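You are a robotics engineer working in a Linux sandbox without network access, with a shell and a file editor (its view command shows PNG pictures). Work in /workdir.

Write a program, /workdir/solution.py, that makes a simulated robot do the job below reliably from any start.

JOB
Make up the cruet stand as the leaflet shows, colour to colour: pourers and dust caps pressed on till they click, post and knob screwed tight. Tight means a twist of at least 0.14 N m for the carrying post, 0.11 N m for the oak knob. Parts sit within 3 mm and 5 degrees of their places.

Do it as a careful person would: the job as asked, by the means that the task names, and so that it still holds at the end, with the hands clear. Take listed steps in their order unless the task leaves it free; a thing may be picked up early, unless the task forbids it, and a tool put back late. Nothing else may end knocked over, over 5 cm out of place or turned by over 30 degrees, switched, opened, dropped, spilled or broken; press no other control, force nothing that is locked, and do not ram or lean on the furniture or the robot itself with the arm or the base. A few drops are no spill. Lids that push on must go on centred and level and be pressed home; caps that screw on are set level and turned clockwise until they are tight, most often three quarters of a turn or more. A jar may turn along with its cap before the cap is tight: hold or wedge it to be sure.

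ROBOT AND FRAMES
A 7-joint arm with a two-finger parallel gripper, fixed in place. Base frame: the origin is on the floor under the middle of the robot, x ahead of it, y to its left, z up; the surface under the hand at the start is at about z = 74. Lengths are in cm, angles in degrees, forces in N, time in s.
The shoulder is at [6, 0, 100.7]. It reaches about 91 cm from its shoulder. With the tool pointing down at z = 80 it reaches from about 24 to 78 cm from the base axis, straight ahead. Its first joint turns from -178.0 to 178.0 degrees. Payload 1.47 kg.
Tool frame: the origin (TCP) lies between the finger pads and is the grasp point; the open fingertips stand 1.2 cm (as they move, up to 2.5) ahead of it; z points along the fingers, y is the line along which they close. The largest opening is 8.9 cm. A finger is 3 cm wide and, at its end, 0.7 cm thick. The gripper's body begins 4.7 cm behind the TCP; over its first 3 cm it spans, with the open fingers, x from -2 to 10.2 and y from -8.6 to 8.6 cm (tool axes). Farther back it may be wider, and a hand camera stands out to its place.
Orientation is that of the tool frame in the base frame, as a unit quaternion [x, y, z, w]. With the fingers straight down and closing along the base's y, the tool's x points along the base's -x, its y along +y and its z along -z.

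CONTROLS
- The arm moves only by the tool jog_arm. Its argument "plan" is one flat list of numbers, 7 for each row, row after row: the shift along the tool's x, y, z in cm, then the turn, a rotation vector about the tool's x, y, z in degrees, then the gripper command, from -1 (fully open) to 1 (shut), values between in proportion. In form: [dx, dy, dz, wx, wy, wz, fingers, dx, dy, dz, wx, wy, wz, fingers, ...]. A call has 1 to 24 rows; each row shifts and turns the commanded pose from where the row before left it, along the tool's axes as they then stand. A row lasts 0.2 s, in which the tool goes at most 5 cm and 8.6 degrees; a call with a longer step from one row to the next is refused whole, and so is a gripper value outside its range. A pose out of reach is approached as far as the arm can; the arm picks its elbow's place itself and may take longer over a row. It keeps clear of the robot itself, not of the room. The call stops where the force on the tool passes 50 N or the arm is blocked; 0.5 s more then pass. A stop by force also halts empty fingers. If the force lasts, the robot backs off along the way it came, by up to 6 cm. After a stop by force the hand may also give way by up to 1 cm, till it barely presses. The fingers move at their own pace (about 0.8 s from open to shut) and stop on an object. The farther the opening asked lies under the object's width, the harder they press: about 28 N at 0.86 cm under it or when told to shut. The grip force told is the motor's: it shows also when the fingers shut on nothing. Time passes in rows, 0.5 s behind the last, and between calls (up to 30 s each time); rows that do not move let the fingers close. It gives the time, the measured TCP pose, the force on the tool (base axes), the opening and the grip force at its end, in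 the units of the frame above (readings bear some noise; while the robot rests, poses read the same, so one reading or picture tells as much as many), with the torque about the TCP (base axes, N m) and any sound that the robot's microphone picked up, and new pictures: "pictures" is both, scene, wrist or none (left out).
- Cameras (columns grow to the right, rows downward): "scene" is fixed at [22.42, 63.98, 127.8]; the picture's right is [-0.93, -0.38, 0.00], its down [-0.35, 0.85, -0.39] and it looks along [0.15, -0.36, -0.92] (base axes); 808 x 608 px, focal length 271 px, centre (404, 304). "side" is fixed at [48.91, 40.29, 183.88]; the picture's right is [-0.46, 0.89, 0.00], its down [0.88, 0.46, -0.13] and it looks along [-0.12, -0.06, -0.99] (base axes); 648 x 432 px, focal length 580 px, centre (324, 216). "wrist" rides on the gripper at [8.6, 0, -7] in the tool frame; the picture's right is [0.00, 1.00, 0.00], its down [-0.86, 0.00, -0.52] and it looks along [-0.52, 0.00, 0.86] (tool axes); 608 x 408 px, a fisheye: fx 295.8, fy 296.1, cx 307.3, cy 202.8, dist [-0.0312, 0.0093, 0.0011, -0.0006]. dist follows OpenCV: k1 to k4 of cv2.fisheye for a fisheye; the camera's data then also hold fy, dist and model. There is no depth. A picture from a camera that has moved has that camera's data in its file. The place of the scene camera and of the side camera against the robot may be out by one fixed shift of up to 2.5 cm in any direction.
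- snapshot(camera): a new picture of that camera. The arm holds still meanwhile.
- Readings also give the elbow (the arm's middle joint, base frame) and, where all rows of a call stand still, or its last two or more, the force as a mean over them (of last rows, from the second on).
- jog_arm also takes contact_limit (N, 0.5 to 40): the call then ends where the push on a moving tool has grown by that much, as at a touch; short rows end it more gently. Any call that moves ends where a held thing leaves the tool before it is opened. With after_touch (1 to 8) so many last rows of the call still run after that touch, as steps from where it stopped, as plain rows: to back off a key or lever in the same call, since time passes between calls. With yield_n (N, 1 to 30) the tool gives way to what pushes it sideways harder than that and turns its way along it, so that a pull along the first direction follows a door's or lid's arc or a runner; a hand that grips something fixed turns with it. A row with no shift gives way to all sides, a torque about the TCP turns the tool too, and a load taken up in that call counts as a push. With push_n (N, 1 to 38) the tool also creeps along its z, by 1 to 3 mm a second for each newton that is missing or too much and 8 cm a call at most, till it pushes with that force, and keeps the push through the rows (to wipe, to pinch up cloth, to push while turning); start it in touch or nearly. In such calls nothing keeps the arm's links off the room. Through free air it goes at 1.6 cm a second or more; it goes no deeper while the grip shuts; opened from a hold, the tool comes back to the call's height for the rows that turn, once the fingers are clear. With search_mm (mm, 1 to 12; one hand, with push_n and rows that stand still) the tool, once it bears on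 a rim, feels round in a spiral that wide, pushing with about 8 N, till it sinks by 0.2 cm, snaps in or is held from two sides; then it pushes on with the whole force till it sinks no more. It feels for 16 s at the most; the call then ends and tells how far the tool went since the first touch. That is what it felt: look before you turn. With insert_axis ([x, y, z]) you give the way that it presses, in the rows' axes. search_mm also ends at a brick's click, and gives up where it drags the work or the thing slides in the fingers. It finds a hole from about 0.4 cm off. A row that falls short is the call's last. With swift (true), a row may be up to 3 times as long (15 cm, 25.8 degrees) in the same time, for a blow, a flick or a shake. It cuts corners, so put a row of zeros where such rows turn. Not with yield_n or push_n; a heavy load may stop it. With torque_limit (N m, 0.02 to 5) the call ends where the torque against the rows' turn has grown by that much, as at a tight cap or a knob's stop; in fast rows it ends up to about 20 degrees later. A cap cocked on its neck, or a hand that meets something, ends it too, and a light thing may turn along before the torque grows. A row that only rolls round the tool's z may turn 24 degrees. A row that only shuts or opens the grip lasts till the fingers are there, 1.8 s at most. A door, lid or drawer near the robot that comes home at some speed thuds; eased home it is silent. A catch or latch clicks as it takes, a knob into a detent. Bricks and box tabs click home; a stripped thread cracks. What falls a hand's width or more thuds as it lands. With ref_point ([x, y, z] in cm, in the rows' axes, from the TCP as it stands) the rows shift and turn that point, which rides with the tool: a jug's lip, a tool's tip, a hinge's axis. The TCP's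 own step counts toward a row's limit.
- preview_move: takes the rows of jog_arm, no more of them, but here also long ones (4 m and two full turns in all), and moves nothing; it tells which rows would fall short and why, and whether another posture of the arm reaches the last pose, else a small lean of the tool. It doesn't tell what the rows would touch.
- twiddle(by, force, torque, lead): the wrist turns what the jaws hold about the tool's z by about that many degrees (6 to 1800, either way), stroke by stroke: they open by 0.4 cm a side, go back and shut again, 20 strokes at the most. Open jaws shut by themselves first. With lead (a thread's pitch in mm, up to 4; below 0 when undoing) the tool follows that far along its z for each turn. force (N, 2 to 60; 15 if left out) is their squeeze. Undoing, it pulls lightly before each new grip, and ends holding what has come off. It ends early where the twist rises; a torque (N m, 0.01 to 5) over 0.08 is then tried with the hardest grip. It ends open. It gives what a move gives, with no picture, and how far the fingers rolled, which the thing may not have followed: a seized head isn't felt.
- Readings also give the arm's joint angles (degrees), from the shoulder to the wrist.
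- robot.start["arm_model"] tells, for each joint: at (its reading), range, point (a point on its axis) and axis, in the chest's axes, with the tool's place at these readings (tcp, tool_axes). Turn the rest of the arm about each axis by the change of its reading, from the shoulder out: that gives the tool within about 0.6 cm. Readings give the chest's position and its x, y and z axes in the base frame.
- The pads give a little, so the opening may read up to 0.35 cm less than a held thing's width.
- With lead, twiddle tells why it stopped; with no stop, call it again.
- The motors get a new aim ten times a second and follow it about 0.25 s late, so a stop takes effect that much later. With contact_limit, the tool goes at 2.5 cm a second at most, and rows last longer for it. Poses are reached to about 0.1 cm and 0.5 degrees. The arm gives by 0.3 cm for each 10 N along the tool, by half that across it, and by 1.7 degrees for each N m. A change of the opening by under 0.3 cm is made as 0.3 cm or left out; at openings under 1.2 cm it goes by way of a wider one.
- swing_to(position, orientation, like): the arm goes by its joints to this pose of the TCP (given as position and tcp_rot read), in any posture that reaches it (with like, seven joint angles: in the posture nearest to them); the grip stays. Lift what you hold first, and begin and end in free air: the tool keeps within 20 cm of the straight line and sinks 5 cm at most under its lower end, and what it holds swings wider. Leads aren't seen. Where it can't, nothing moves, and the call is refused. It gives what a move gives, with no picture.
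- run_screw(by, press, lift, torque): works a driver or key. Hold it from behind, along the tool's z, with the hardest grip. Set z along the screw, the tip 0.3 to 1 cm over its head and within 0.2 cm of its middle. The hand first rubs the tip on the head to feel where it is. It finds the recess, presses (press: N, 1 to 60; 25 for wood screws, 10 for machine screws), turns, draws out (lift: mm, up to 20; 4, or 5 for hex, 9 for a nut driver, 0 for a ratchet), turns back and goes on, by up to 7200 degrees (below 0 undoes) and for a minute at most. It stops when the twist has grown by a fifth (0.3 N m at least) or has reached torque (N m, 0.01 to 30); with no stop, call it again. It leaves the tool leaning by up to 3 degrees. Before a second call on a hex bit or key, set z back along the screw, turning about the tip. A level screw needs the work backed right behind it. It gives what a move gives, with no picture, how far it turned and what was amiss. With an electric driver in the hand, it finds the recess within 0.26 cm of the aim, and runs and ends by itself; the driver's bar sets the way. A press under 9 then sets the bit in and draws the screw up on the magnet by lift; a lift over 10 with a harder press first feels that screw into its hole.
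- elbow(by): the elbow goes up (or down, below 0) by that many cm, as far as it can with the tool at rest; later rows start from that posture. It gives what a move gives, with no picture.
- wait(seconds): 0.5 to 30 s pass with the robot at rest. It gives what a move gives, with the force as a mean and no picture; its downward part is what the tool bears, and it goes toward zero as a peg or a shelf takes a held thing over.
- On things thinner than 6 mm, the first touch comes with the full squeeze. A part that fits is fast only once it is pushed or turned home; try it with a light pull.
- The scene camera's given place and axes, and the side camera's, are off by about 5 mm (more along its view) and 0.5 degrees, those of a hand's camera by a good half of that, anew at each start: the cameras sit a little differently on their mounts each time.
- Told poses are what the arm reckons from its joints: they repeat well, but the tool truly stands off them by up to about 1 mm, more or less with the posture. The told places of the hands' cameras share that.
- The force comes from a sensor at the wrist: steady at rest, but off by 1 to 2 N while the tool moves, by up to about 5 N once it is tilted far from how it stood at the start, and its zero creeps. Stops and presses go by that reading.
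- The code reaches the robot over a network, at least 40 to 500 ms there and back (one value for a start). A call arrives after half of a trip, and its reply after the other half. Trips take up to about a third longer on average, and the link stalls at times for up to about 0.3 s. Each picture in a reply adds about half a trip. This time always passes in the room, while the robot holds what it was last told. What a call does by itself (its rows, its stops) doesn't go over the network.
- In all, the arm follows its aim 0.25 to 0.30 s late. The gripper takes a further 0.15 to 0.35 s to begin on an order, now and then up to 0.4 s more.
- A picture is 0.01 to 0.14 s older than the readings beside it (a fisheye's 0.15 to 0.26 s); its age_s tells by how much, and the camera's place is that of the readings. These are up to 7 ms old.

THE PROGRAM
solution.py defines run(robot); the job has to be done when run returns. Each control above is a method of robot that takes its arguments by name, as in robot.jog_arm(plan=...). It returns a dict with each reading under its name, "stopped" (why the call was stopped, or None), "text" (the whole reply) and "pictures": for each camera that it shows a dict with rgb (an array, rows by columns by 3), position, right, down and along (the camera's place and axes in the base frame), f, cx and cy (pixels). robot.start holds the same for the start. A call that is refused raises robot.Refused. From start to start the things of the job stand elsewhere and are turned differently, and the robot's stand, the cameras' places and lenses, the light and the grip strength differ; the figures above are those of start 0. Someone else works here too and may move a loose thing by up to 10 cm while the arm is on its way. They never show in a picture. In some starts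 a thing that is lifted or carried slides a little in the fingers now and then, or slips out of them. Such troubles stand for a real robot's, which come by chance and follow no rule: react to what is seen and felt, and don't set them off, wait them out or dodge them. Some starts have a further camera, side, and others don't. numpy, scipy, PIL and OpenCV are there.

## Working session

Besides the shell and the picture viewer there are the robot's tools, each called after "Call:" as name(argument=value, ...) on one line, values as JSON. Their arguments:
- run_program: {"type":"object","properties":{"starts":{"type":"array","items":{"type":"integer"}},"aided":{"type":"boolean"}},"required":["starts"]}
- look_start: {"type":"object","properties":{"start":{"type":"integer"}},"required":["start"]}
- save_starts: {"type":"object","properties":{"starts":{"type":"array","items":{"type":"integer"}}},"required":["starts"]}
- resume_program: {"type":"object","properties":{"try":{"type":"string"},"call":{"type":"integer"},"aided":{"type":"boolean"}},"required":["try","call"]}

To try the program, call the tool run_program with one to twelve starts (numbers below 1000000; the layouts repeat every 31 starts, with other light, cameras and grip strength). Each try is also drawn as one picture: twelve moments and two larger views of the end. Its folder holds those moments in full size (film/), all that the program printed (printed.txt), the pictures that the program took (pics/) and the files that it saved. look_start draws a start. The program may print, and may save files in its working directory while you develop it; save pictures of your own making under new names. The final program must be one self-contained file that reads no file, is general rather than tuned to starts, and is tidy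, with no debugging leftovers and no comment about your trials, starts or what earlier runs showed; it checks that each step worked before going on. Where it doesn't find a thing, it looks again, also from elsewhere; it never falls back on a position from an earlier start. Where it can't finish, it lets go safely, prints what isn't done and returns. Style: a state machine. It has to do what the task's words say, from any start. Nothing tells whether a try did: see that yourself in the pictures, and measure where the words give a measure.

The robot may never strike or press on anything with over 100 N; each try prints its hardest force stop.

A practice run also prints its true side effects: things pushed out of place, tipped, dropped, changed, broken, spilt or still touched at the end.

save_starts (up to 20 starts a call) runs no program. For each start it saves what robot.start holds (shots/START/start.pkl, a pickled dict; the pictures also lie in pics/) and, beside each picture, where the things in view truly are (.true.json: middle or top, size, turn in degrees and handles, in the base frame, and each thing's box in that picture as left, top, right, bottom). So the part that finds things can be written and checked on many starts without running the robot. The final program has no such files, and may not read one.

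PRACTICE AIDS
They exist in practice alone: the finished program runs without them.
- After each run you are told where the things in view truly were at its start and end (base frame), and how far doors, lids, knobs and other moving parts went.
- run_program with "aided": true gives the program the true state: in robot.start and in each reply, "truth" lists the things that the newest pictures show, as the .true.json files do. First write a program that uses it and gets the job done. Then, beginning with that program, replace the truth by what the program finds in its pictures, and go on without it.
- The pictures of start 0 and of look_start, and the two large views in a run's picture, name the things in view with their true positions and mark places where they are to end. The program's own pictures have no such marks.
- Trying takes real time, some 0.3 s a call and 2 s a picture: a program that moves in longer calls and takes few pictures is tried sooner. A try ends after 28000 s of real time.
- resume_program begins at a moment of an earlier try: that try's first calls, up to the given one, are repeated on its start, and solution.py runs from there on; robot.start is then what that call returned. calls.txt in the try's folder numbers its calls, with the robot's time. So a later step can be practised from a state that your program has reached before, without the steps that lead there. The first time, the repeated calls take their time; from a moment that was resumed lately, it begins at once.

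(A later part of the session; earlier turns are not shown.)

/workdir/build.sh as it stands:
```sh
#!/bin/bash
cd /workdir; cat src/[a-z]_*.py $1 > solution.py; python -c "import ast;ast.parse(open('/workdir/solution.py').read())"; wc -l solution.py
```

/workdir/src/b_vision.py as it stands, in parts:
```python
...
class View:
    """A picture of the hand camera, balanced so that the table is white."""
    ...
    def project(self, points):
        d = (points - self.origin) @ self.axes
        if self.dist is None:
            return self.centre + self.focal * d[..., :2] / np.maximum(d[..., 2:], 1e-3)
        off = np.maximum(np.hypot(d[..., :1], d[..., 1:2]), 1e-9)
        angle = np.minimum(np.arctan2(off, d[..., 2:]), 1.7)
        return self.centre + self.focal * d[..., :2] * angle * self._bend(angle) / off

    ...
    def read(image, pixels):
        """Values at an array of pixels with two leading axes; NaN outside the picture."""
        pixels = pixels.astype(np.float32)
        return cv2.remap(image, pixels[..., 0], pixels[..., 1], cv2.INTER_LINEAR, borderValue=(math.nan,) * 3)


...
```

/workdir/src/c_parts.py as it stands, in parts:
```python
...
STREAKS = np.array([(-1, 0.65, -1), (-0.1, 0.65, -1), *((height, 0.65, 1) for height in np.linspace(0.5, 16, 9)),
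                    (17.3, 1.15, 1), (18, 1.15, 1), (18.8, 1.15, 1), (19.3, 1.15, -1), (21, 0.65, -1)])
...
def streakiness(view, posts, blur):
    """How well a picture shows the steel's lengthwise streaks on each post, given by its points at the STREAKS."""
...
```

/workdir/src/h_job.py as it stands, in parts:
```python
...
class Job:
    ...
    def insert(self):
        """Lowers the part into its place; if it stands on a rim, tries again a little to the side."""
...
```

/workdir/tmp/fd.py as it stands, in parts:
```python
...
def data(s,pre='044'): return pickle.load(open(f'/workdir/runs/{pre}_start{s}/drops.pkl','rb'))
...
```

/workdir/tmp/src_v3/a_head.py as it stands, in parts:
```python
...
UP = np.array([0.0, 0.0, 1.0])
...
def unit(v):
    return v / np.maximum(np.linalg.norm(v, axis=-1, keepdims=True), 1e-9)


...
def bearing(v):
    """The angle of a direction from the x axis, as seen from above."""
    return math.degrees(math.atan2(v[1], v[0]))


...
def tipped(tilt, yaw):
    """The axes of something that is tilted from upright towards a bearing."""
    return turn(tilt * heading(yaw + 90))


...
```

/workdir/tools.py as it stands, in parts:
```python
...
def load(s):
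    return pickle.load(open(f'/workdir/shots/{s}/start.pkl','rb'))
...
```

```bash
cd /workdir && cat src/h_job.py
```

```text
# ---------------------------------------------------------------- the job

# Bearing from the base's, distance from the shoulder and pitch, for a look at the whole work place.
LOOKOUTS = ((0, 46, 35), (32, 46, 35), (28, 35, 15), (-8, 35, 15), (-42, 35, 15), (-32, 46, 35))
# Steps aside, nearest first, for a part that comes down on a rim.
HOPS = sorted((0.14 * np.array([i + j % 2 / 2, 0.87 * j]) for i in range(-4, 5) for j in range(-2, 3)),
              key=lambda hop: math.hypot(hop[0] / 1.4, hop[1]))[:21]


class Job:
    """The state machine. Each state is a method that returns the next one."""

    def __init__(self, robot):
        self.robot, self.arm, self.table = robot, Arm(robot), Table()
        self.planner = Planner(self.table)
        self.part = self.pick = self.grip = self.twist = self.target = None
        self.offsets = {}
        self.tries = Counter()

    def run(self):
        """Goes from state to state, and tells at the end what isn't done."""
        state = self.survey
        while state:
            try:
                state = state()
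            except Slipped:
                state = self.slipped
            except (Trouble, self.robot.Refused) as trouble:
                if isinstance(trouble, Stuck) and len(self.planner.barred) < 20:
                    state = {self.take: self.approach, self.insert: self.carry}.get(state, state)
                else:
                    print(f"Stopping: {trouble}")
                    state = None if state == self.finish else self.finish
        for part in self.table.parts:
            if not part.fitted:
                print(f"Not done: {part}")

    def count(self, what, limit):
        """Counts another go at something with the present part."""
        self.tries[self.part, what] += 1
        if self.tries[self.part, what] > limit:
            raise Trouble(f"{self.part}: too many goes to {what}")
        return self.tries[self.part, what]

    # ---- moving

    def space(self):
        if self.table.held:
            return self.table.space(self.grip.width, self.grip.balls)
        return self.table.space(max(self.arm.width, (1 - self.arm.fingers) * OPEN / 2))

    def move(self, goal, **options):
        """Goes to a pose by a clear way, low if it carries something; tells whether it got there."""
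        arm, held = self.arm, self.table.held
        ways = (self.space().way(arm.pose, goal, 0.1 if held else 0.0, margin) for margin in (2.0, 1.0, 0.5))
        way = next(filter(None, ways), None)
        arrived = way is not None and arm.follow(way, 3.0 if held else 4.5, rest=2, **options)
        self.feel()
        if way is not None and arm.reply["stopped"]:
            arm.rise(5)
        return arrived

    def set_elbow(self, right=False):
        """Changes the arm's posture, high above the table."""
        point = at_height(SHOULDER + 56 * heading(min(azimuth(self.arm.pose), 92)), 108)
        if not self.move(pose_at(point, *self.arm.pose[3:]) if self.table.held else pose_at(point)):
            self.arm.rise(max(106 - self.arm.position[2], 0))
        self.arm.swing_elbow(right)
        self.feel()

    def face(self, point):
        """Brings the elbow to where it belongs for work at a point."""
        right = azimuth(point) > MAST_AZIMUTH
        if right != self.arm.elbow_right or (not right and abs(self.arm.joints[2]) > 35):
            self.set_elbow(right)

    def travel(self, goal, **options):
        """Goes to a pose, in another posture if the present one doesn't reach it."""
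        for go in range(3):
            if self.move(goal, **options):
                return
            if go == 2 or not self.arm.fell_short:
                break
            self.set_elbow(azimuth(goal) > 75 and not self.arm.elbow_right)
        self.planner.bar(goal)
        raise Stuck("the arm doesn't get to where it has to go")

    # ---- looking

    def look_from(self, pose):
        self.travel(pose, pictures="wrist")
        return self.arm.look()

    def vantage(self, pose, point, margin=MARGIN):
        """This pose, or one higher or further back, from which the camera sees a point at a slant."""
        back = -heading(azimuth(pose) - pose[3])
        poses = np.array([pose_at(pose[:3] + shift * back + up * UP, *pose[3:])
                          for up in (0, 4, 8, 12, 17, 22) for shift in range(0, 17, 2)])
        sight = point - poses[:, :3] - tool_axes(poses) @ CAMERA
        x, _, z = np.einsum("ni,nij->jn", sight, tool_axes(poses))
        good = (np.hypot(*sight.T[:2]) > 5.5) & (-z < x) & (x < 0.05 * z) & (self.space().room(poses) > margin)
        return poses[good.argmax()]

    def look_at(self, point, twists=(-120, -40, 40, 120)):
        """Pictures of a point from several sides, each taken when it is asked for. A held cruet stays upright."""
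        pitches = [self.grip.pitch] if self.table.held and self.part.kind is CRUET else [0, 30]
        for twist in twists:
            over = point + 11 * UP - 2 * heading(azimuth(point) - twist)
            poses = np.array([self.vantage(pose_at(over, twist, pitch), point, 2.5) for pitch in pitches])
            for pose in poses[self.space().room(poses) > 2.5][:1]:
                if self.move(pose, pictures="wrist"):
                    yield self.arm.look()

    def look_round(self, middle, shift=0):
        """Pictures of the whole work place, from above all that stands there."""
        views = []
        self.arm.set_fingers(OPEN, now=False)
        for angle, radius, pitch in LOOKOUTS:
            angle += middle + shift
            beyond = max(angle - MAST_AZIMUTH, 0)
            point = SHOULDER + (radius + shift / 3) * heading(angle - beyond)
            self.arm.follow([pose_at(at_height(point, 108), -1.5 * beyond, pitch)], 4.5, rest=2, pictures="wrist")
            if self.arm.reply["stopped"]:
                raise Trouble(f"the arm was stopped: {self.arm.reply['stopped']}")
            views.append(self.arm.look())
        return [views[i] for i in (0, 1, 5, 2, 3, 4)]

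    def see_held(self, view):
        """Whether the part lies in the fingers as it was taken. Its middle also shows where the camera sits."""
        arm, kind = self.arm, self.part.kind
        if not kind.shape or (kind.shape.painted and gap(view.origin, self.held_foot()) < 7):
            return True
        tilt, yaw = self.grip.pitch - arm.pose[4], bearing(arm.axes[:, 1]) + 90

        def scene(p):
            waist = arm.position + arm.axes @ (self.grip.waist + p[:3])
            return [self.part.at(waist - kind.waist * tipped(tilt + p[3], yaw)[:, 2], tilt + p[3], yaw).item(view)]

        change, (found,) = settle(scene, np.zeros(4), [0.4, 0.1, 0.6, 6], (10, 6, 3, 2))
        if found > 0.45:
            arm.fix = arm.fix - [0.6 * change[1], 0, 0, 0, 0, 0]
            view.correct(arm.fix)
        return found > 0.2 * kind.likeness

    def aim(self, view):
        """Where the part's foot has to go, by the base and what already stands in its well."""
        target = self.table.place_for(self.part)
        below = [p for p in self.table.column(self.part) if p.fitted]
        if not below:
            return target
        guide = below[-1] if below[-1].kind is POURER else below[0]
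        if guide.kind is not POST:
            seen, found = locate(guide, [view], 0.2)
            if found[0] > 0.7 * guide.kind.likeness:
                guide.adopt(seen)
        return at_height(guide.foot, target[2])

    def sits(self, views):
        """Whether the pictures show a cruet or a collar down in its place."""
        part = self.part
        seen, found = locate(part, views, 0.3, 0.5)
        return found.max() > 0.6 * part.kind.likeness and abs(seen.foot - part.foot).max() < 0.45

    # ---- holding

    def held_foot(self):
        return self.arm.position + self.arm.axes @ self.grip.foot

    def feel(self):
        """Makes sure that what the hand holds is still there."""
        left = "left the tool" in str(self.arm.reply.get("stopped"))
        if self.table.held and (left or abs(self.arm.width - self.grip.width) > 0.28):
            raise Slipped

    def let_go(self, opening=None):
        """Opens the fingers and draws back for a look."""
        kind = self.part.kind
        self.arm.ease()
        self.arm.set_fingers(max(opening or kind.width + SLACK, self.arm.width))
        self.table.held = None
        self.arm.follow([drawn_back(self.arm.pose, kind)], 2.0, rest=2, pictures="wrist")
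        return self.arm.look()

    def set_down(self):
        """Lowers the part until it touches, and lets go."""
        self.arm.follow([raised(self.arm.pose, 0.05 - over_table(self.arm.pose))], 0.25, contact_limit=3)
        self.let_go(self.grip.width + SLACK)

    # ---- states

    def survey(self):
        """Finds the base, the leaflet and the parts, and how the camera sits on the hand."""
        arm, table = self.arm, self.table
        guesses = [spot_base(View(picture)) for picture in self.robot.start["pictures"].values()]
        middles = [azimuth(guess) for guess in guesses if guess is not None][:1]
        arm.follow([pose_at(at_height(SHOULDER + 38 * heading(azimuth(arm.pose)), 112), arm.pose[3])])
        for middle in middles + [azimuth(arm.pose) + 40, 90]:
            arm.follow([pose_at(at_height(SHOULDER + 52 * heading(min(middle, 92)), 110))], 4.5)
            arm.swing_elbow()
            views = self.look_round(middle)
            guesses = [guess for guess in map(spot_base, views) if guess is not None]
            if guesses and abs(azimuth(guesses[0]) - middle) > 20:
                views = self.look_round(azimuth(guesses[0]))
            if guesses:
                break
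        else:
            raise Trouble("the base wasn't found")
        table.base, arm.fix, _ = calibrate(views, guesses[0])
        table.leaflet = spot_leaflet(views[:3], table.base)
        table.identify(views)
        table.fence(12.5)
        views += self.look_at(at_height(table.base, BASE_TOP))
        table.base, arm.fix, _ = calibrate(views, table.base)
        for view in views:
            view.correct(arm.fix)
        for part in table.parts:
            part.foot = None
        table.identify(views)
        table.fence(12.5)
        table.homes = [at_height(place, TABLE) for place in (table.base, *(p.foot for p in table.parts))
                       if place is not None]
        return self.choose

    def search(self):
        """Looks over the whole work place for the part, from other places each time."""
        part, table = self.part, self.table
        go = self.count("find it", 7)
        self.set_elbow()
        views = self.look_round(azimuth(table.base), (0, 12, -9, 6, -4, 9, -12)[go - 1])
        for view in views:
            table.update(view)
        table.identify(views)
        if part.foot is None and not part.astray and go > 1:
            table.see_astray(part, views)
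        table.fence(8)
        return self.inspect if part.astray and part.foot is not None else self.choose

    def inspect(self):
        """Looks from several sides at where the part should be, to see where and how it rests."""
        part, table = self.part, self.table
        self.count("see how it rests", 12)
        expected, placed = replace(part), table.at_place(part)
        self.face(part.waist)
        self.arm.set_fingers(OPEN, now=False)
        views = list(self.look_at(part.waist))
        if views and placed and part.kind in (CRUET, COLLAR) and self.sits(views):
            part.fitted = True
            return self.choose
        undisturbed = views and not (placed or part.astray) and table.confirm(part, views)
        seen = undisturbed or table.see_astray(part, views, part.waist)
        if seen and (gap(part.waist, expected.waist) > 0.8 or part.kind is not table.due()):
            return self.choose
        if seen or placed:
            self.pick = self.planner.pick(part)
            return self.take
        part.foot = None
        return self.search

    def choose(self):
        """Takes up the next step of the leaflet, beginning with the part that is easiest to get at."""
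        due = self.table.due()
        if due is None:
            return self.finish
        for self.part in self.table.parts:
            if self.part.foot is None and (self.part.kind is due or self.tries[self.part, "find it"] < 2):
                return self.search
        self.part = min(self.table.waiting(due), key=lambda part: self.planner.pick(part).cost)
        return self.approach

    def approach(self):
        """Goes over the part and sees that it is still there."""
        part, table = self.part, self.table
        self.count("reach it", 14)
        expected, self.pick = replace(part), self.planner.pick(part)
        if self.pick.cost == np.inf:
            return self.drag
        self.face(part.waist)
        self.arm.set_fingers(self.pick.opening, now=False)
        pose = drawn_back(self.pick.pose(part), part.kind)
        view = self.look_from(self.vantage(pose, part.foot + 6 * UP) if part.kind is CRUET else pose)
        table.update(view)
        table.fence(8)
        if not table.confirm(part, [view]):
            return self.inspect
        self.pick.twist -= part.lies * wrap(part.yaw - expected.yaw)
        return self.approach if gap(part.waist, expected.waist) > 0.8 else self.take

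    def take(self):
        """Grips the part and lifts it clear."""
        arm, part, pick = self.arm, self.part, self.pick
        if pick.cost == np.inf:
            return self.drag
        pose = pick.pose(part)
        back = drawn_back(pose, part.kind)
        arm.set_fingers(pick.opening, now=False)
        if np.any(abs(arm.pose - back) > (1.2, 1.2, 1.2, 12, 3)):
            self.travel(back)
        if arm.follow([back, pose], 2.0, contact_limit=5) or arm.pose[2] < pose[2] + 0.4:
            arm.trim(pose, within=0.07)
            arm.set_fingers(0)
        if abs(arm.width - pick.grip.width) > 0.3:
            self.let_go(pick.opening)
            if self.count("grip it", 8) > 1:
                self.planner.bar(pose)
            if self.table.at_place(part):
                part.foot, part.astray = at_height(part.foot, TABLE), True
            part.astray = not part.racked
            return self.inspect
        self.grip = replace(pick.grip, waist=(part.waist - arm.position) @ arm.axes * [1, 0, 1],
                            pitch=arm.pose[4] + pick.grip.tilt, width=arm.width)
        self.table.held, self.twist = part, pick.twist
        if part.kind.torque and self.table.at_place(part) and arm.tug(0.7, arm.push):
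            return self.screw
        arm.rise(part.lift)
        self.feel()
        return self.carry

    def drag(self):
        """Draws a part that is boxed in to where the fingers get round it."""
        arm, part = self.arm, self.part
        self.count("get at it", 5)
        pose, shift = self.planner.dragging(part)
        arm.set_fingers(0, now=False)
        self.travel(raised(pose, 2.0))
        arm.trim(raised(pose, 2.0))
        if not arm.follow([raised(pose, -over_table(pose) - 0.2)], 0.15, contact_limit=2.5):
            arm.follow([], rest=4, push_n=4)
            arm.follow([shifted(arm.pose, shift)], 0.5, push_n=4)
            part.foot, part.astray = part.foot + shift, True
        arm.rise(2)
        return self.inspect

    def carry(self):
        """Brings the part over its place, and looks at both."""
        part, table = self.part, self.table
        self.count("bring it", 14)
        cost, self.twist = self.planner.fit(part, self.grip, self.twist)
        if cost == np.inf:
            return self.park
        place = table.place_for(part)
        well = at_height(place, BASE_TOP)
        views = self.look_at(well, (self.twist, -120, -40, 40, 120))
        if abs(self.grip.pitch) < 18:
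            over = self.grip.pose(at_height(place, part.kind.entry + 2), self.twist)
            views = itertools.chain([self.look_from(over)], views)
        for view in views:
            if not self.see_held(view):
                self.grip.sure = False
                return self.park
            table.update(view)
            if table.see_base(view):
                break
        else:
            raise Trouble("the base wasn't found")
        if gap(table.place_for(part), place) > 0.8:
            return self.carry
        self.target = self.aim(view)
        return self.insert

    def insert(self):
        """Lowers the part into its place; if it stands on a rim, tries again a little to the side."""
        arm, part, kind = self.arm, self.part, self.part.kind
        over = self.grip.pose(at_height(self.target, kind.entry + 2), self.twist)
        if np.any(abs(arm.pose - over) > (1.2, 1.2, 1.2, 5, 3)):
            self.travel(over)
        across = np.array([unit(arm.axes[:, 0] * [1, 1, 0]), arm.axes[:, 1]])
        habit, rim, free = (kind.name, round(self.grip.pitch / 30)), kind.entry, arm.push
        for hop in HOPS:
            offset = self.offsets.get(habit, 0) + hop
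            above = self.grip.pose(at_height(self.target + offset @ across, rim + 0.3), self.twist)
            if arm.follow([above], 1.0, rest=1, contact_limit=4):
                arm.trim(above, self.grip.foot)
            arm.heard = ""
            steps = [0.07] * 10 + [(kind.entry - kind.seat + 0.2) / 14] * 14
            touched = not arm.jog([[*-step * UP @ arm.axes, 0, 0, 0] for step in steps], contact_limit=2.5)
            self.feel()
            if not touched:
                break
            reached = self.held_foot()[2]
            rim = max(rim, reached)
            if reached < rim - 0.4 * (kind.entry - kind.seat) or arm.tug(rim + 0.35 - reached, free):
                self.offsets[habit] = offset - 0.3 * hop
                part.adopt(part.at(self.target))
                part.astray = False
                return self.screw if kind.torque else self.press if kind.clicks else self.check
        arm.rise(over[2] - arm.pose[2])
        return self.carry if self.count("get it in", 5) % 2 else self.park

    def press(self):
        """Pushes the part home as it is held."""
        return self.check if self.arm.bear_down(0.8 * self.arm.reply["gripper_force"]) else self.push

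    def push(self):
        """Pushes the part home with the shut fingers on its top."""
        arm, kind = self.arm, self.part.kind
        if self.table.held:
            self.let_go()
        top = self.planner.pushing(self.part, at_height(self.target, kind.seat + kind.length), arm.pose[3])
        if top is None:
            return self.inspect
        arm.set_fingers(0, now=False)
        self.travel(raised(top, 3.0))
        arm.trim(raised(top, 3.0))
        arm.follow([raised(top, -0.5)], 0.3, contact_limit=4)
        if arm.bear_down(32) or (arm.push > 32 and abs(arm.position[2] - top[2]) < 0.5):
            return self.check
        self.let_go()
        return self.inspect

    def screw(self):
        """Takes the part squarely and turns it until it is tight."""
        arm, kind = self.arm, self.part.kind
        arm.ease()
        arm.set_fingers(kind.width + 1.0)
        self.table.held = None
        pose = Grip.planned(kind).pose(at_height(self.part.foot, kind.seat + kind.turns * kind.lead / 10), arm.pose[3])
        arm.follow([pose], 1.0, rest=1)
        arm.trim(pose)
        rolled = 0
        for _ in range(4):
            reply = arm.take(self.robot.twiddle(by=1200, force=15, torque=kind.torque, lead=kind.lead))
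            rolled += reply["fingers rolled"]
            if "torque asked for" in reply["text"]:
                if rolled > 0.6 * 360 * kind.turns:
                    self.target = at_height(arm.position, kind.seat)
                    return self.check
                # Tight so soon, it is cocked on its thread.
                arm.take(self.robot.twiddle(by=-rolled - 360, force=30, lead=-kind.lead))
                break
        self.count("screw it tight", 3)
        self.let_go()
        return self.inspect

    def check(self):
        """Lets go and sees that the part sits in its place, unless a click or the twist has told so."""
        part = self.part
        view = self.let_go()
        part.foot = at_height(self.target, part.kind.seat)
        part.fitted = part.kind not in (CRUET, COLLAR) or self.sits([view])
        if not part.fitted:
            return self.inspect
        self.table.update(view)
        return self.choose

    def park(self):
        """Sets the part down on a clear spot, to take it again with a better grip."""
        part = self.part
        self.count("set it down", 8)
        pose, rest = self.planner.parking(part, self.grip)
        self.travel(raised(pose, 1.5 if self.grip.sure else 5.0))
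        self.set_down()
        part.adopt(rest)
        part.astray = True
        return self.inspect

    def slipped(self):
        """Finds out whether the part has only moved in the fingers or has left them."""
        arm, part = self.arm, self.part
        self.count("keep hold of it", 8)
        arm.jog([np.zeros(6)] * 3)
        if arm.width > 0.4:
            self.grip.sure, self.grip.width = False, arm.width
            arm.rise(3)
            return self.park
        self.table.held = None
        place = self.table.place_for(part)
        part.adopt(part.at(place if gap(self.held_foot(), place) < 1.5 else at_height(self.held_foot(), TABLE)))
        part.astray = not self.table.at_place(part)
        arm.set_fingers(self.pick.opening)
        arm.rise(5)
        return self.inspect

    def finish(self):
        """Sets down what the hand holds and takes it clear of everything."""
        arm = self.arm
        if self.table.held:
            with suppress(Slipped, Trouble):
                self.move(raised(self.planner.parking(self.part, self.grip)[0], 5.0))
            self.set_down()
        home = pose_at(at_height(SHOULDER + 38 * heading(azimuth(arm.pose)), 112), arm.pose[3])
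        if self.table.leaflet is None or not self.move(home):
            arm.rise(max(home[2] - arm.position[2], 0))


def run(robot):
    Job(robot).run()
```

```bash
cd /workdir && ls runs | tail -20; ls runs/045_* | head -60; cat tmp/hook_tall.py; cat tmp/opt2.py; cat tmp/sp5.py; cat tmp/fd.py; cat p s.sh
```

```text
042_start99
043_start98
044_start1
044_start10
044_start11
044_start12
044_start2
044_start3
044_start4
044_start5
044_start6
044_start7
044_start8
044_start9
045_start13
045_start14
045_start15
045_start16
045_start17
045_start18
runs/045_start13:
calls.txt
drops.pkl
film
film.png
log.txt
pics
printed.txt
solution.py
start.pkl
states.pkl

runs/045_start14:
calls.txt
drops.pkl
film
film.png
log.txt
pics
printed.txt
solution.py
start.pkl
states.pkl

runs/045_start15:
calls.txt
drops.pkl
film
film.png
log.txt
pics
printed.txt
solution.py
start.pkl
states.pkl

runs/045_start16:
calls.txt
drops.pkl
film
film.png
log.txt
pics
printed.txt
solution.py
start.pkl
states.pkl

runs/045_start17:
calls.txt
drops.pkl
film
film.png
log.txt
pics
printed.txt
solution.py
start.pkl
states.pkl


# test only: the post is let go on its way, one cruet is let go tilted; the run ends after the cruets
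_JOB=[None]; _rng=[None]; _done=set(); _DATA=[]
_carry=Job.carry
def _c(self):
    p,arm,table=self.part,self.arm,self.table; _JOB[0]=self
    if _rng[0] is None: _rng[0]=np.random.default_rng(int(abs(table.base[0])*10)+_SEED)
    r=_rng[0]
    if p.kind.name in _TALL and p.kind not in _done:
        _done.add(p.kind)
        cost,tw=self.planner.fit(p,self.grip,self.twist)
        goal=self.grip.pose(at_height(table.place_for(p),p.kind.entry+2),tw)
        way=self.space().way(arm.pose,goal,0.1,2.0) or self.space().way(arm.pose,goal,0.1,1.0)
        poses=np.vstack([between(a,b,3.0) for a,b in zip(way,way[1:]) if not np.allclose(a,b)])
        if p.kind is POST:
            k=int(r.uniform(0.0,0.95)*len(poses))
            arm.follow(list(poses[:k+1]),3.0)
            arm.set_fingers(arm.width+1.0,now=False)
            arm.follow([arm.pose+r.uniform(0.2,1)*(poses[min(k+2,len(poses)-1)]-poses[k])],0.8,rest=3)
        else:
            s=table.free_spots()[r.integers(2)]
            self.move(self.grip.pose(at_height(s,TABLE+3),r.uniform(-100,100)))
            arm.follow([self.grip.poses(at_height(s,TABLE+15),[arm.pose[3]],-30)[0]],1.0,rest=1)
            arm.set_fingers(5)
        _P('t0 FORCED-DROP',p,self.held_foot()); arm.rise(5); arm.set_fingers(0); raise Slipped
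    return _carry(self)
_c.__name__='carry'; Job.carry=_c
_see=Table.see_post
def _sp(self,post,views,near=None):
    job=_JOB[0]; ok=_see(self,post,views,near)
    _DATA.append(dict(pics=[v.picture for v in views],fix=job.arm.fix,near=near,truth=list(_TR),state=len(_S)-1,time=job.arm.reply['time'])); _pk.dump(_DATA,open('drops.pkl','wb'))
    _NOTE.append(f'<see_post {ok} {len(views)}>')
    return ok
Table.see_post=_sp
_TR=[]
_vi=View.__init__
def _v(self,picture,*a):
    self.picture=picture; _vi(self,picture,*a)
    if _JOB[0]:
        t=[t for t in _JOB[0].arm.reply.get('truth') or [] if 'post' in t['name']]
        if t: _TR[:]=t
View.__init__=_v
_choose=Job.choose
def _ch(self):
    if self.table.due() is _KINDS[_UNTIL] or (_UNTIL=='collar' and any(p.fitted and p.kind is CRUET for p in self.table.parts) and not any(p.astray for p in self.table.waiting(CRUET))): return self.finish
    return _choose(self)
_ch.__name__='choose'; Job.choose=_ch

_SEED=1
_TALL=('post','cruet')
_UNTIL='collar'
import sys; sys.path.insert(0,'/workdir/tmp')
from fd import *
import fd,time,dev
from multiprocessing import Pool
R=pickle.load(open('tmp/posts.pkl','rb'))
last=[0]; st=dev.streakiness
def spy(v,p,b):
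    r=st(v,p,b); last.append(r); return r
dev.streakiness=spy
def job(s):
    D=data(s); t=true(D,'post'); out=[]; T=tb(s,D[0]); p=T.parts[0]
    for tag in sys.argv[1:]:
        vs=[V(d) for d in D if d['tag']==tag.strip('-+')]; t0=time.time(); p.foot=None
        near=np.array(t['centre'])+[8,-8,0]
        if tag[0]=='-': near=at_height(T.base+14*unit(at_height(T.base-near,0)),74) if gap(T.base,near)>15 else at_height(T.rack+28*heading(T.rack[2]),74)
        if tag[0]=='+': near=None
        if tag=='post near': near=D[0]['drop']
        ok=T.see_post(p,vs,near); sc=np.mean(last[-len(vs):],0).max(); F,U=R[s]; a=unit(U*[1,1,0]); A=np.array([a,np.cross(UP,a),UP])
        out.append((s,tag,*(A@(p.foot-F) if ok else [99]*3),*(A@(p.foot+18*p.up-F-18*U) if ok else [99]*3),sc,p.tilt*ok,time.time()-t0))
    return out
with Pool(2) as P: O=sum(P.map(job,range(1,13)),[])
for tag in sys.argv[1:]:
    print(tag); print(np.array([o[2:] for o in O if o[1]==tag]).round(2))
from dev import *
cv2.setNumThreads(0)
def data(s,pre='044'): return pickle.load(open(f'/workdir/runs/{pre}_start{s}/drops.pkl','rb'))
def V(d): return View(d['pic'],d['fix'])
def tb(s,d,pre='044'):
    S=states(f'{pre}_start{s}')[d['state']]; t=Table(); vars(t).update(S['table'])
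    for p,x in zip(t.parts,S['parts']): vars(p).update(x)
    return t
def true(D,key):
    t=[t for d in D for t in d['truth'] if key in t['name']]
    return t[-1] if t else None
#!/bin/bash
cd /workdir; PYTHONPATH=/workdir:$PYTHONPATH python "$@"
#!/bin/bash
python sm.py "$@" | sed -E 's/ +/ /g; s/w [0-9.]+ g [0-9.]+ F \[[^]]*\] //; s/<touch z([0-9.]+)>/\1/g' | grep -v 'finish>None'
```

```bash
cd /workdir && cat dbg.py; cat resume.py; cat dev.py
```

```text
import pickle as _pk
np.set_printoptions(suppress=True,linewidth=200,precision=2)
_L=open('log.txt','w')
def _P(*x): _L.write(' '.join(str(v) for v in x)+'\n'); _L.flush()
_CR={'green':'olive','blue':'rice','red':'wine','yellow':'sunflower'}
_KINDS={k.name:k for k in (POST,CRUET,COLLAR,POURER,CAP,KNOB)}
def _truth(job,p,near,up=UP):
    T=job.arm.reply.get('truth') or []
    key={'post':'carrying post','cruet':f"{_CR.get(p.colour)}",'collar':'collar','pourer':f'{p.colour} pourer','cap':f'{p.colour} dust cap','knob':'oak knob'}[p.kind.name]
    L=[t for t in T if key in t['name']]
    if not L or near is None: return ''
    c=near+p.kind.length/2*up
    t=min(L,key=lambda t:np.linalg.norm(t['centre']-c))
    d=np.array(t['centre'])-c; tilt=np.degrees(np.arccos(np.clip(up[2],-1,1)))
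    return f"err {d} tilt {t['tilt']}"+(' !!' if abs(d).max()>0.3 or abs(t['tilt']-tilt)>3 else '')
_S=[]
def _dump(job,n):
    t=job.table; P=t.parts; ix=lambda p: None if p is None else P.index(p)
    plain=lambda d:{k:v for k,v in d.items() if isinstance(v,(int,float,str,bool,tuple,np.ndarray,np.floating,np.bool_,type(None)))}
    g=lambda x: x and dict(plain(vars(x)),kind=x.kind.name)
    _S.append(dict(time=job.arm.reply['time'],next=n.__name__ if n else None,table=dict(plain(vars(t)),homes=list(t.homes)),held=ix(t.held),part=ix(job.part),
        parts=[plain(vars(p)) for p in P],job=dict(plain(vars(job)),offsets=dict(job.offsets)),grip=g(job.grip),pick=job.pick and dict(plain(vars(job.pick)),grip=g(job.pick.grip)),
        barred=job.planner.barred,arm=dict(elbow_right=job.arm.elbow_right,fix=job.arm.fix,fingers=job.arm.fingers,heard=job.arm.heard),
        tries={(ix(k[0]),k[1]):v for k,v in job.tries.items()}))
    _pk.dump(_S,open('states.pkl','wb'))
def _load(self,S):
    t=self.table; P=t.parts; ob=lambda i: None if i is None else P[i]
    g=lambda d: d and Grip(**dict(d,kind=_KINDS[d['kind']]))
    vars(t).update(S['table']); vars(self).update(S['job']); vars(self.arm).update(S['arm'])
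    for p,d in zip(P,S['parts']): vars(p).update(d)
    t.held=ob(S['held']); self.part=ob(S['part']); self.grip=g(S['grip']); self.planner.barred=S['barred']
    self.pick=S['pick'] and Pick(**dict(S['pick'],grip=g(S['pick']['grip'])))
    self.tries=Counter({(ob(k[0]),k[1]):v for k,v in S['tries'].items()})
    return getattr(self,S['next'])
_NOTE=[]; _LAST=[None]
_settle=settle
def settle(*a,**k):
    _LAST[0]=_settle(*a,**k); return _LAST[0]
def _spy(name,show):
    f=getattr(Job,name)
    def g(self,*a,**k):
        _LAST[0]=None; r=f(self,*a,**k)
        if _LAST[0]: _NOTE.append(f"<{name} {show(self,_LAST[0][0])} {_LAST[0][1]}{'' if r else ' !!'}>")
        return r
    setattr(Job,name,g)
_spy('see_held',lambda j,v:v); _spy('sits',lambda j,v:v[:3]-j.part.waist)
def _wrap(name):
    f=getattr(Job,name)
    def g(self):
        import time as _t
        t0=_t.process_time()
        try: n=f(self)
        except BaseException as e:
            _dump(self,self.slipped if isinstance(e,Slipped) else getattr(self,name)); _P(f"t{self.arm.reply['time']:.1f}",name,self.part,'EXC !!',repr(e),self.arm.pose,self.arm.reply['ft_force'],self.arm.width,*_NOTE); _NOTE.clear(); raise
        a=self.arm; p=self.part; x=''
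        if name=='survey': x=f'fix {a.fix} base {self.table.base} missing {[str(q) for q in self.table.parts if q.foot is None]}'
        if name=='approach': x=f'pitch {self.pick.grip.pitch-self.pick.grip.tilt} twist {self.pick.twist:.0f} cost {self.pick.cost:.1f} '
        if name in('approach','inspect','search','park','slipped') and p.foot is not None and not self.table.held: x+=f'foot {p.foot} '+(f'T{p.tilt} Y{wrap(p.yaw):.0f} ' if p.tilt else '')+_truth(self,p,p.foot,p.up)
        if name in('take','carry','insert','press','slipped') and self.table.held: x=f'w {a.width} g {a.reply["gripper_force"]} F {a.reply["ft_force"]} foot {self.held_foot()} '+_truth(self,p,self.held_foot(),a.axes@self.grip.up)
        if name=='carry' and n.__name__=='insert': x+=f' aim {(self.target-self.table.place_for(p))[:2]} tw {self.twist} P {self.grip.pitch:.0f}'
        if name=='push': x+=f' F {a.reply["ft_force"]} z {a.position[2]}'
        if name=='check': x=_truth(self,p,self.table.place_for(p))
        if name!='choose' or n.__name__!='approach': _P(f"t{a.reply['time']:.1f} {name}>{n.__name__ if n else None} {p} q3 {a.joints[2]:.0f} n{_N[0]} cpu{_t.process_time()-t0:.0f}",x,*_NOTE); _NOTE.clear()
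        _N[0]=0
        _dump(self,n)
        return n
    g.__name__=name; setattr(Job,name,g)
_names=list(vars(Job))
for _n in _names[_names.index('survey'):]:
    if callable(getattr(Job,_n)) and _n[0]!='_': _wrap(_n)
_N=[0,0]
_take=Arm.take
def _t(self,reply):
    _N[0]+=1
    s=str(reply.get('stopped') or '')
    if 'force on the tool changed' in s: _NOTE.append(f"<touch z{reply['position'][2]}>")
    elif s: _NOTE.append(f"<{'' if 'torque asked' in s else '!! '}{s[:110]} {reply['position']} {reply['ft_force']}>")
    if 'out of reach' in reply['text']: _NOTE.append('<!! short '+reply['text'].split('out of reach')[1][36:120].split('\n')[0]+'>')
    if _N[1]==0: _pk.dump({k:v for k,v in reply.items() if k in('position','tcp_rot')},open('start.pkl','wb')); _N[1]=1
    if reply.get('fingers rolled') is not None: _NOTE.append(f"<rolled {reply['fingers rolled']} z{reply['position'][2]}>")
    if reply.get('heard'): _NOTE.append(f"<{reply['heard']}{'' if reply['heard']=='snap' else ' !!'} F{reply['ft_force'][2]} z{reply['position'][2]}>")
    return _take(self,reply)
Arm.take=_t
"""resume.py TRY TIME [state] [extra.py] : builds solution.py that carries on from the state saved at that time"""
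import sys,pickle,base64,subprocess
r,t=sys.argv[1],float(sys.argv[2])
S=[s for s in pickle.load(open(f'runs/{r}/states.pkl','rb')) if abs(s['time']-t)<0.06][0]
if len(sys.argv)>3 and sys.argv[3]!='-': S['next']=sys.argv[3]
call=[l.split()[0] for l in open(f'runs/{r}/calls.txt') if l[0].isdigit() and abs(float(l.split()[1])-t)<0.06][-1]
subprocess.run(['./build.sh',' '.join(['dbg.py']+sys.argv[4:])])
open('solution.py','a').write(f'''
def _survey(self):
    import base64
    return _load(self,_pk.loads(base64.b64decode({base64.b64encode(pickle.dumps(S))!r})))
Job.survey=_survey
''')
print('call',call,'next',S['next'])
import glob,os
from tools import *
for f in sorted(glob.glob('/workdir/src/[a-z]_*.py')): exec(compile(open(f).read(),f,'exec'))
def wrist(run): return sorted(n[:-4] for n in os.listdir(f'/workdir/runs/{run}/pics') if n.endswith('wrist.png'))
def crop(items,k=4,pad=14,size=300,reach=3,tintmap=False):
    view=items[0][0]
    E=[find_edges(*it,reach) for it in items]
    Q=[view.project(e[0]@it[4].T+it[3]) for e,it in zip(E,items)]
    A=np.vstack(Q); c=(A.max(0)+A.min(0))/2; h=(A.max(0)-A.min(0)).max()/2+pad; k=size/2/h
    M=np.array([[k,0,size/2-k*c[0]],[0,k,size/2-k*c[1]]])
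    src=np.clip(view.rgb*200,0,255).astype(np.uint8) if not tintmap else np.dstack([np.clip(view.tint(items[0][2])*255,0,255).astype(np.uint8)]*3)
    im=cv2.warpAffine(src,M,(size,size),flags=cv2.INTER_CUBIC)
    for e,q in zip(E,Q):
        for p in q: cv2.circle(im,tuple(np.round(p*k+M[:,2]).astype(int)),1,(255,0,255),-1)
        for p in e[2][e[3]]: cv2.circle(im,tuple(np.round(p*k+M[:,2]).astype(int)),1,(0,255,255),-1)
    return im
def runs(*pre): return sorted((os.path.basename(d) for p in pre for d in glob.glob(f'/workdir/runs/{p}_*')),key=lambda r:int(r.split('start')[1]))
def num(r): return int(r.split('start')[1])
def tr(r):
    f=f'/workdir/runs/{r}/truth.json'
    L=truth(num(r)%31)+(json.load(open(f)) if os.path.exists(f) else []); out=[]
    for t in L:
        if not any(t['name']==o['name'] and np.abs(np.subtract(t['centre'],o['centre'])).max()<0.3 for o in out): out.append(t)
    return out
def tbase(T):
    b=[t for t in T if 'base' in t['name']][0]; return np.array([*b['centre'][:2],b['yaw']])
np.set_printoptions(suppress=True,linewidth=200)
FIX=pickle.load(open('/workdir/fixes.pkl','rb'))
def views(r): return [View(pic(r,n),FIX[r]) for n in wrist(r) if n[:3]!='000']
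CR={'olive oil cruet':'green','rice vinegar cruet':'blue','wine vinegar cruet':'red','sunflower oil cruet':'yellow'}
FIX.update({'003_start0':FIX['008_start0'],'007_start2':FIX['009_start2'],'007_start7':FIX['008_start7']})
def states(r): return pickle.load(open(f'/workdir/runs/{r}/states.pkl','rb'))
def state(r,t):
    S=[s for s in states(r) if s['time']<=t+0.06][-1]; tb=Table(); vars(tb).update(S['table'])
    for p,d in zip(tb.parts,S['parts']): vars(p).update(d)
    tb.held=None if S['held'] is None else tb.parts[S['held']]
    return S,tb
def timed(r):
    """(time, picture name) for the wrist pictures, by matching their order with the log of pictures"""
    return pickle.load(open(f'/workdir/runs/{r}/looks.pkl','rb'))
def near_pic(r,point,k=0,lo=0):
    L=[]
    for n in wrist(r):
        c=json.load(open(f'/workdir/runs/{r}/pics/{n}.json')); ax=np.array([c['right'],c['down'],c['along']])
        tcp=np.array(c['position'])-8.6*(-0.86*ax[1]-0.52*ax[2])+7*(-0.52*ax[1]+0.86*ax[2])
        if int(n[:3])>=lo and np.linalg.norm(tcp-point)<2.5: L.append(n)
    return L
```

```bash
cd /workdir && cat > tmp/g45.py <<'E'
import sys; sys.path.insert(0,'/workdir/tmp')
from fd import *
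def items(pre='045',starts=range(13,19)):
    out=[]
    for s in starts:
        for i,d in enumerate(data(s,pre)):
            out.append((s,i,d))
    return out
def VS(d): return [View(p,d['fix']) for p in d['pics']]
if __name__=='__main__':
    for s,i,d in items():
        t=d['truth'][0] if d['truth'] else None
        print(s,i,round(d['time']),len(d['pics']),None if d['near'] is None else d['near'].round(1),t and (t['centre'],t['tilt'],t['yaw']))
E
./p tmp/g45.py
```

```text
13 0 99 4 [ 9.3 59.9 91.7] ([-0.6, 58.6, 77.5], 90, -107.0)
13 1 126 4 [-6.2 60.2 77.6] ([-0.6, 58.6, 77.5], 90, -107.0)
13 2 151 4 [-7.6 60.6 77.5] ([-0.6, 58.6, 77.5], 90, -107.0)
13 3 194 4 [33.5 48.5 75.2] ([38.3, 43.0, 74.9], 88, -140.0)
14 0 95 4 [24.1 54.6 91.7] ([37.4, 56.9, 74.9], 88, -81.0)
14 1 118 6 None ([37.4, 56.9, 74.9], 88, -81.0)
14 2 144 6 None ([37.4, 56.9, 74.9], 88, -81.0)
14 3 168 6 None ([37.4, 56.9, 74.9], 88, -81.0)
14 4 192 6 None ([37.4, 56.9, 74.9], 88, -81.0)
14 5 216 6 None ([37.4, 56.9, 74.9], 88, -81.0)
14 6 239 6 None ([37.4, 56.9, 74.9], 88, -81.0)
14 7 263 6 None ([37.4, 56.9, 74.9], 88, -81.0)
15 0 96 4 [46.2 31.9 91.7] ([50.7, 31.8, 84.2], 0, -112.0)
15 1 120 6 None ([50.7, 31.8, 84.2], 0, -112.0)
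15 2 146 6 None ([50.7, 31.8, 84.2], 0, -112.0)
15 3 170 6 None ([50.7, 31.8, 84.2], 0, -112.0)
15 4 195 6 None ([50.7, 31.8, 84.2], 0, -112.0)
15 5 220 6 None ([50.7, 31.8, 84.2], 0, -112.0)
15 6 245 6 None ([50.7, 31.8, 84.2], 0, -112.0)
15 7 268 6 None ([50.7, 31.8, 84.2], 0, -112.0)
15 8 276 1 [64.8  2.2 75.2] ([50.7, 31.8, 84.2], 0, -112.0)
16 0 97 4 [46.4  3.8 91.7] ([42.6, 12.9, 77.5], 90, 178.0)
16 1 122 4 [43.  20.2 77.5] ([42.6, 12.9, 77.5], 90, 178.0)
16 2 170 4 [48.7 36.5 75.2] ([41.6, 34.2, 74.9], 88, 111.0)
17 0 96 4 [16.8 56.5 91.7] ([30.7, 51.0, 74.9], 88, -101.0)
17 1 119 6 None ([30.7, 51.0, 74.9], 88, -101.0)
17 2 142 4 [38.  49.8 75.2] ([30.7, 51.0, 74.9], 88, -101.0)
18 0 94 4 [33.8 50.3 91.7] ([37.3, 50.2, 84.2], 0, -100.0)
18 1 118 6 None ([37.3, 50.2, 84.2], 0, -100.0)
18 2 142 6 None ([37.3, 50.2, 84.2], 0, -100.0)
18 3 166 6 None ([37.3, 50.2, 84.2], 0, -100.0)
18 4 190 6 None ([37.3, 50.2, 84.2], 0, -100.0)
18 5 214 6 None ([37.3, 50.2, 84.2], 0, -100.0)
18 6 238 6 None ([37.3, 50.2, 84.2], 0, -100.0)
18 7 261 6 None ([37.3, 50.2, 84.2], 0, -100.0)
```

```bash
cd /workdir && cat > tmp/v45.py <<'E'
import sys; sys.path.insert(0,'/workdir/tmp')
from g45 import *
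rows=[]
for s,i in [tuple(map(int,a.split(':'))) for a in sys.argv[1:]]:
    d=data(s,'045')[i]; vs=VS(d); t=d['truth'][0]; row=[]
    for v,p in list(zip(vs,d['pics']))[:4]:
        im=np.array(p['rgb'])[...,:3].copy()
        c=v.project(np.array(t['centre'],float)); cv2.circle(im,tuple(c.astype(int)),30,(255,0,255),1)
        row.append(cv2.resize(im,None,fx=0.8,fy=0.8,interpolation=cv2.INTER_AREA))
    rows.append(np.hstack(row))
cv2.imwrite('tmp/o.png',np.vstack(rows)[...,::-1])
E
./p tmp/v45.py 15:0 18:0 14:0 17:0
```

```text
(no output)
```

View /workdir/tmp/o.png

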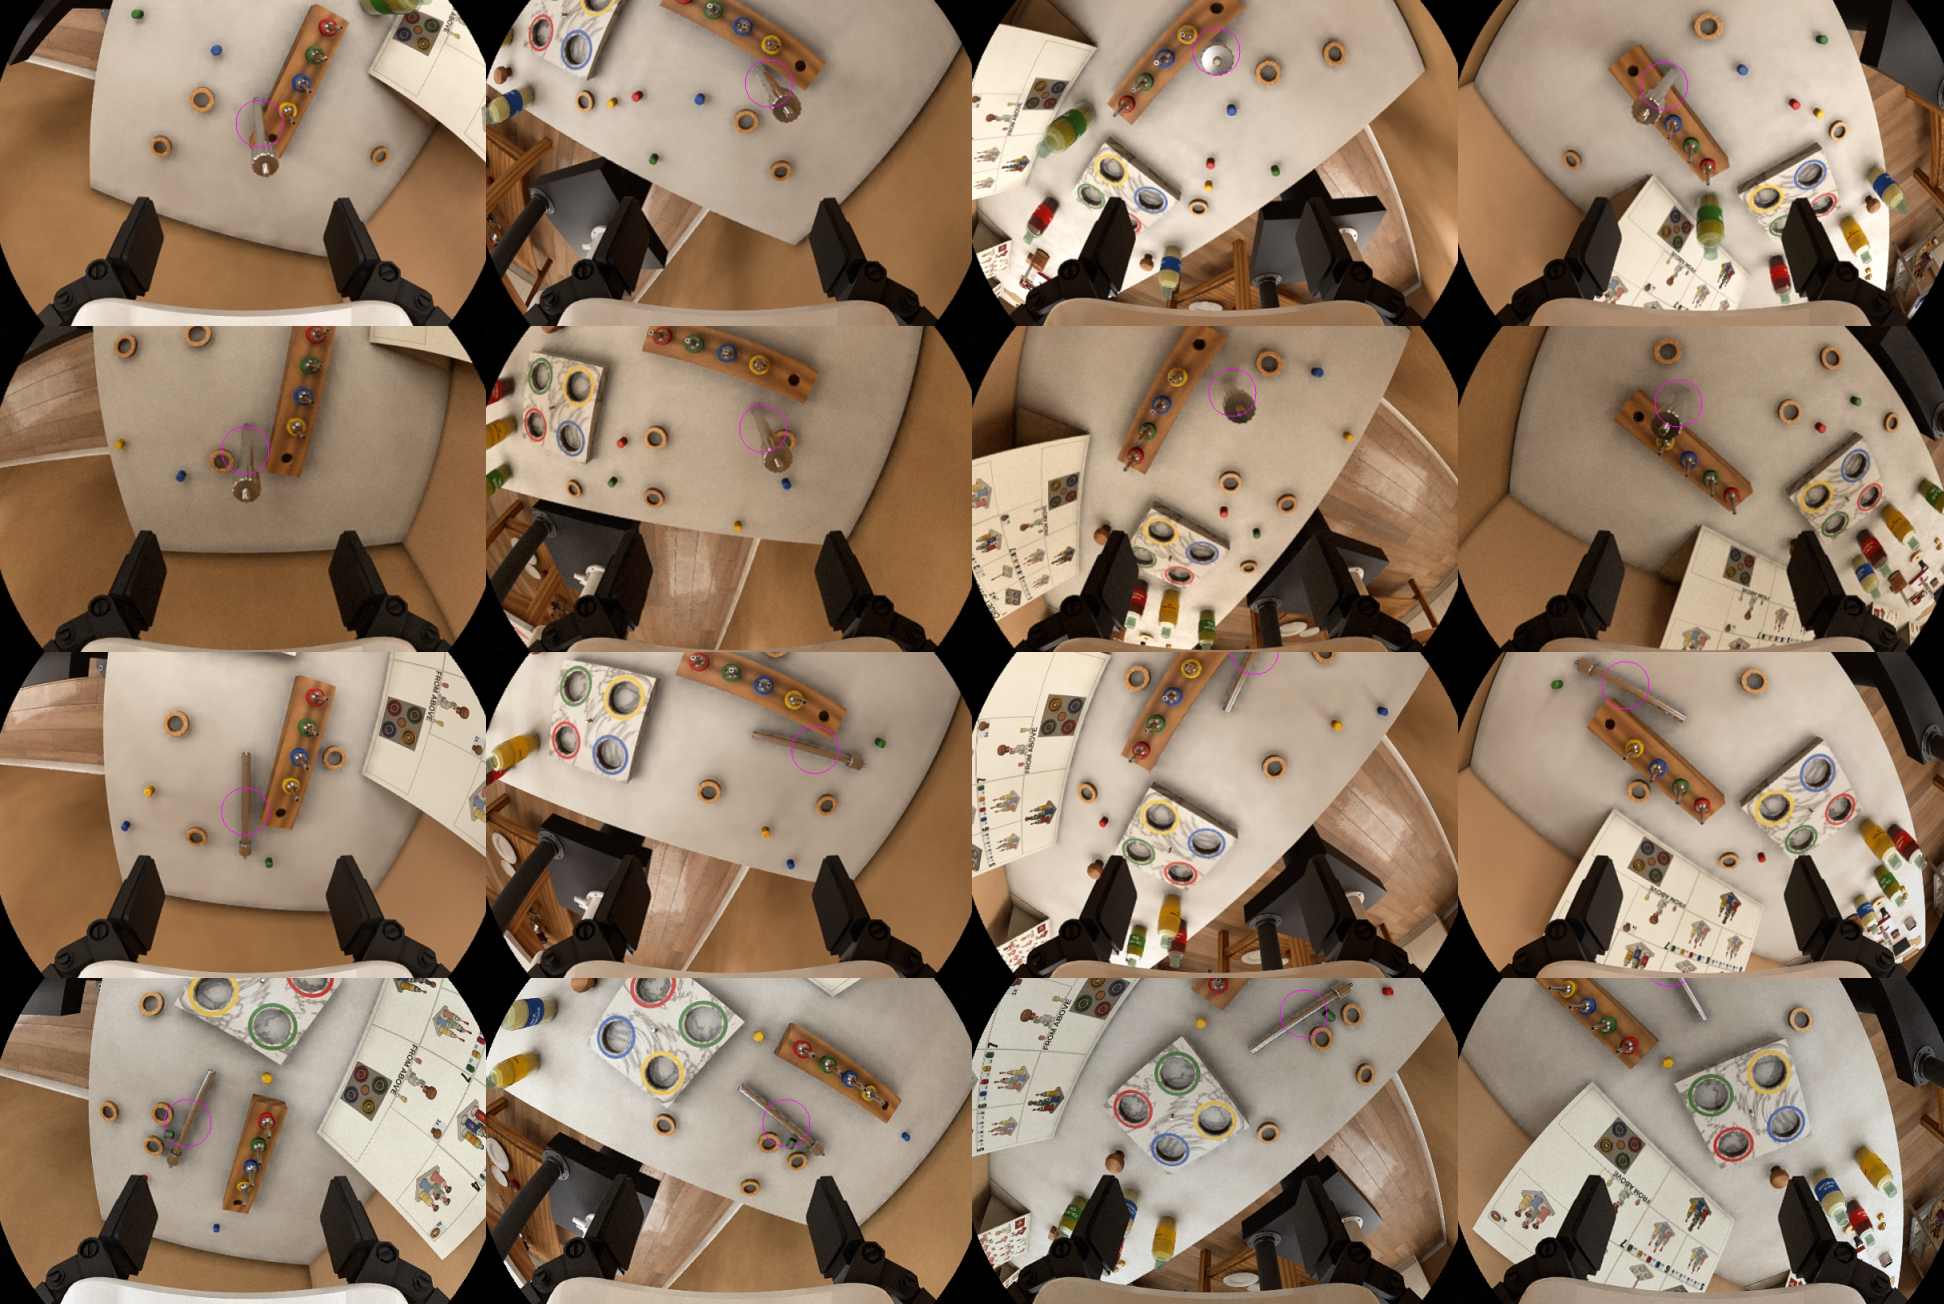

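```bash
cd /workdir && cat > tmp/sc45.py <<'E'
import sys; sys.path.insert(0,'/workdir/tmp')
from g45 import *
import dev
def pose_from_truth(t,vs):
    c=np.array(t['centre'],float); H=STREAKS[:,0]
    if t['tilt']<5: ups=UP[None]
    else: ups=np.array([tipped(t['tilt'],y)[:,2] for y in np.arange(0,360,1.)])
    posts=c+(H[:,None]-10.2)*ups[:,None]
    sc=np.array([streakiness(v,posts,0.03) for v in vs]); k=sc.mean(0).argmax()
    return c,ups[k],sc[:,k]
for s,i,d in items():
    if i>2: continue
    vs=VS(d); c,u,sc=pose_from_truth(d['truth'][0],vs)
    print(s,i,c,round(bearing(u)),sc.round(2),sc.mean().round(2))
E
./p tmp/sc45.py
```

```text
13 0 [-0.6 58.6 77.5] 163 [0.34 0.56 0.52 0.48] 0.48
13 1 [-0.6 58.6 77.5] 164 [0.32 0.47 0.58 0.31] 0.42
13 2 [-0.6 58.6 77.5] 163 [0.28 0.41 0.54 0.36] 0.4
14 0 [37.4 56.9 74.9] 10 [0.25 0.19 0.13 0.08] 0.16
14 1 [37.4 56.9 74.9] 9 [0.2  0.12 0.19 0.17 0.11 0.11] 0.15
14 2 [37.4 56.9 74.9] 9 [0.22 0.02 0.18 0.16 0.18 0.14] 0.15
15 0 [50.7 31.8 84.2] 0 [0.09 0.21 0.12 0.19] 0.15
15 1 [50.7 31.8 84.2] 0 [0.27 0.22 0.09 0.35 0.23 0.14] 0.22
15 2 [50.7 31.8 84.2] 0 [0.31 0.   0.16 0.34 0.3  0.16] 0.21
16 0 [42.6 12.9 77.5] 88 [0.2  0.37 0.46 0.57] 0.4
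16 1 [42.6 12.9 77.5] 88 [0.26 0.21 0.29 0.37] 0.28
16 2 [41.6 34.2 74.9] 24 [0.26 0.33 0.29 0.34] 0.3
17 0 [30.7 51.  74.9] -9 [0.25 0.33 0.35 0.12] 0.26
17 1 [30.7 51.  74.9] -10 [0.34 0.05 0.56 0.29 0.55 0.48] 0.38
17 2 [30.7 51.  74.9] -9 [0.25 0.39 0.43 0.36] 0.36
18 0 [37.3 50.2 84.2] 0 [0.12 0.17 0.05 0.03] 0.09
18 1 [37.3 50.2 84.2] 0 [ 0.29  0.13 -0.05  0.24  0.19  0.03] 0.14
18 2 [37.3 50.2 84.2] 0 [0.26 0.   0.1  0.01 0.19 0.05] 0.1
```

```bash
cd /workdir && cat > tmp/z45.py <<'E'
import sys; sys.path.insert(0,'/workdir/tmp')
from g45 import *
R=pickle.load(open('tmp/posts.pkl','rb'))
P={(14,0):([37.4,56.9,74.9],88,10),(17,0):([30.7,51,74.9],88,-9),(16,2):([41.6,34.2,74.9],88,24),(16,1):([42.6,12.9,77.5],90,88)}
def strip(v,F,U):
    s=np.arange(-4,24,0.06); t=np.arange(-3,3,0.06)
    ax=F+s[:,None]*U; ac=unit(np.cross(U,ax-v.origin))
    pts=ax[None]+t[:,None,None]*ac[None]
    return np.clip(np.nan_to_num(v.read(v.rgb,v.project(pts)))*200,0,255).astype(np.uint8)
rows=[]
for (s,i),(c,tl,y) in P.items():
    d=data(s,'045')[i]; U=tipped(tl,y)[:,2]; F=np.array(c)-10.2*U
    rows.append(np.hstack([strip(v,F,U) for v in VS(d)[:4]]))
for s in range(1,13):
    D=data(s); vs=[V(d) for d in D if d['tag']=='post close'][:4]
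    while len(vs)<4: vs.append(vs[-1])
    rows.append(np.hstack([strip(v,*R[s]) for v in vs]))
cv2.imwrite('tmp/o.png',np.vstack(rows)[...,::-1])
E
./p tmp/z45.py
```

```text
(no output)
```

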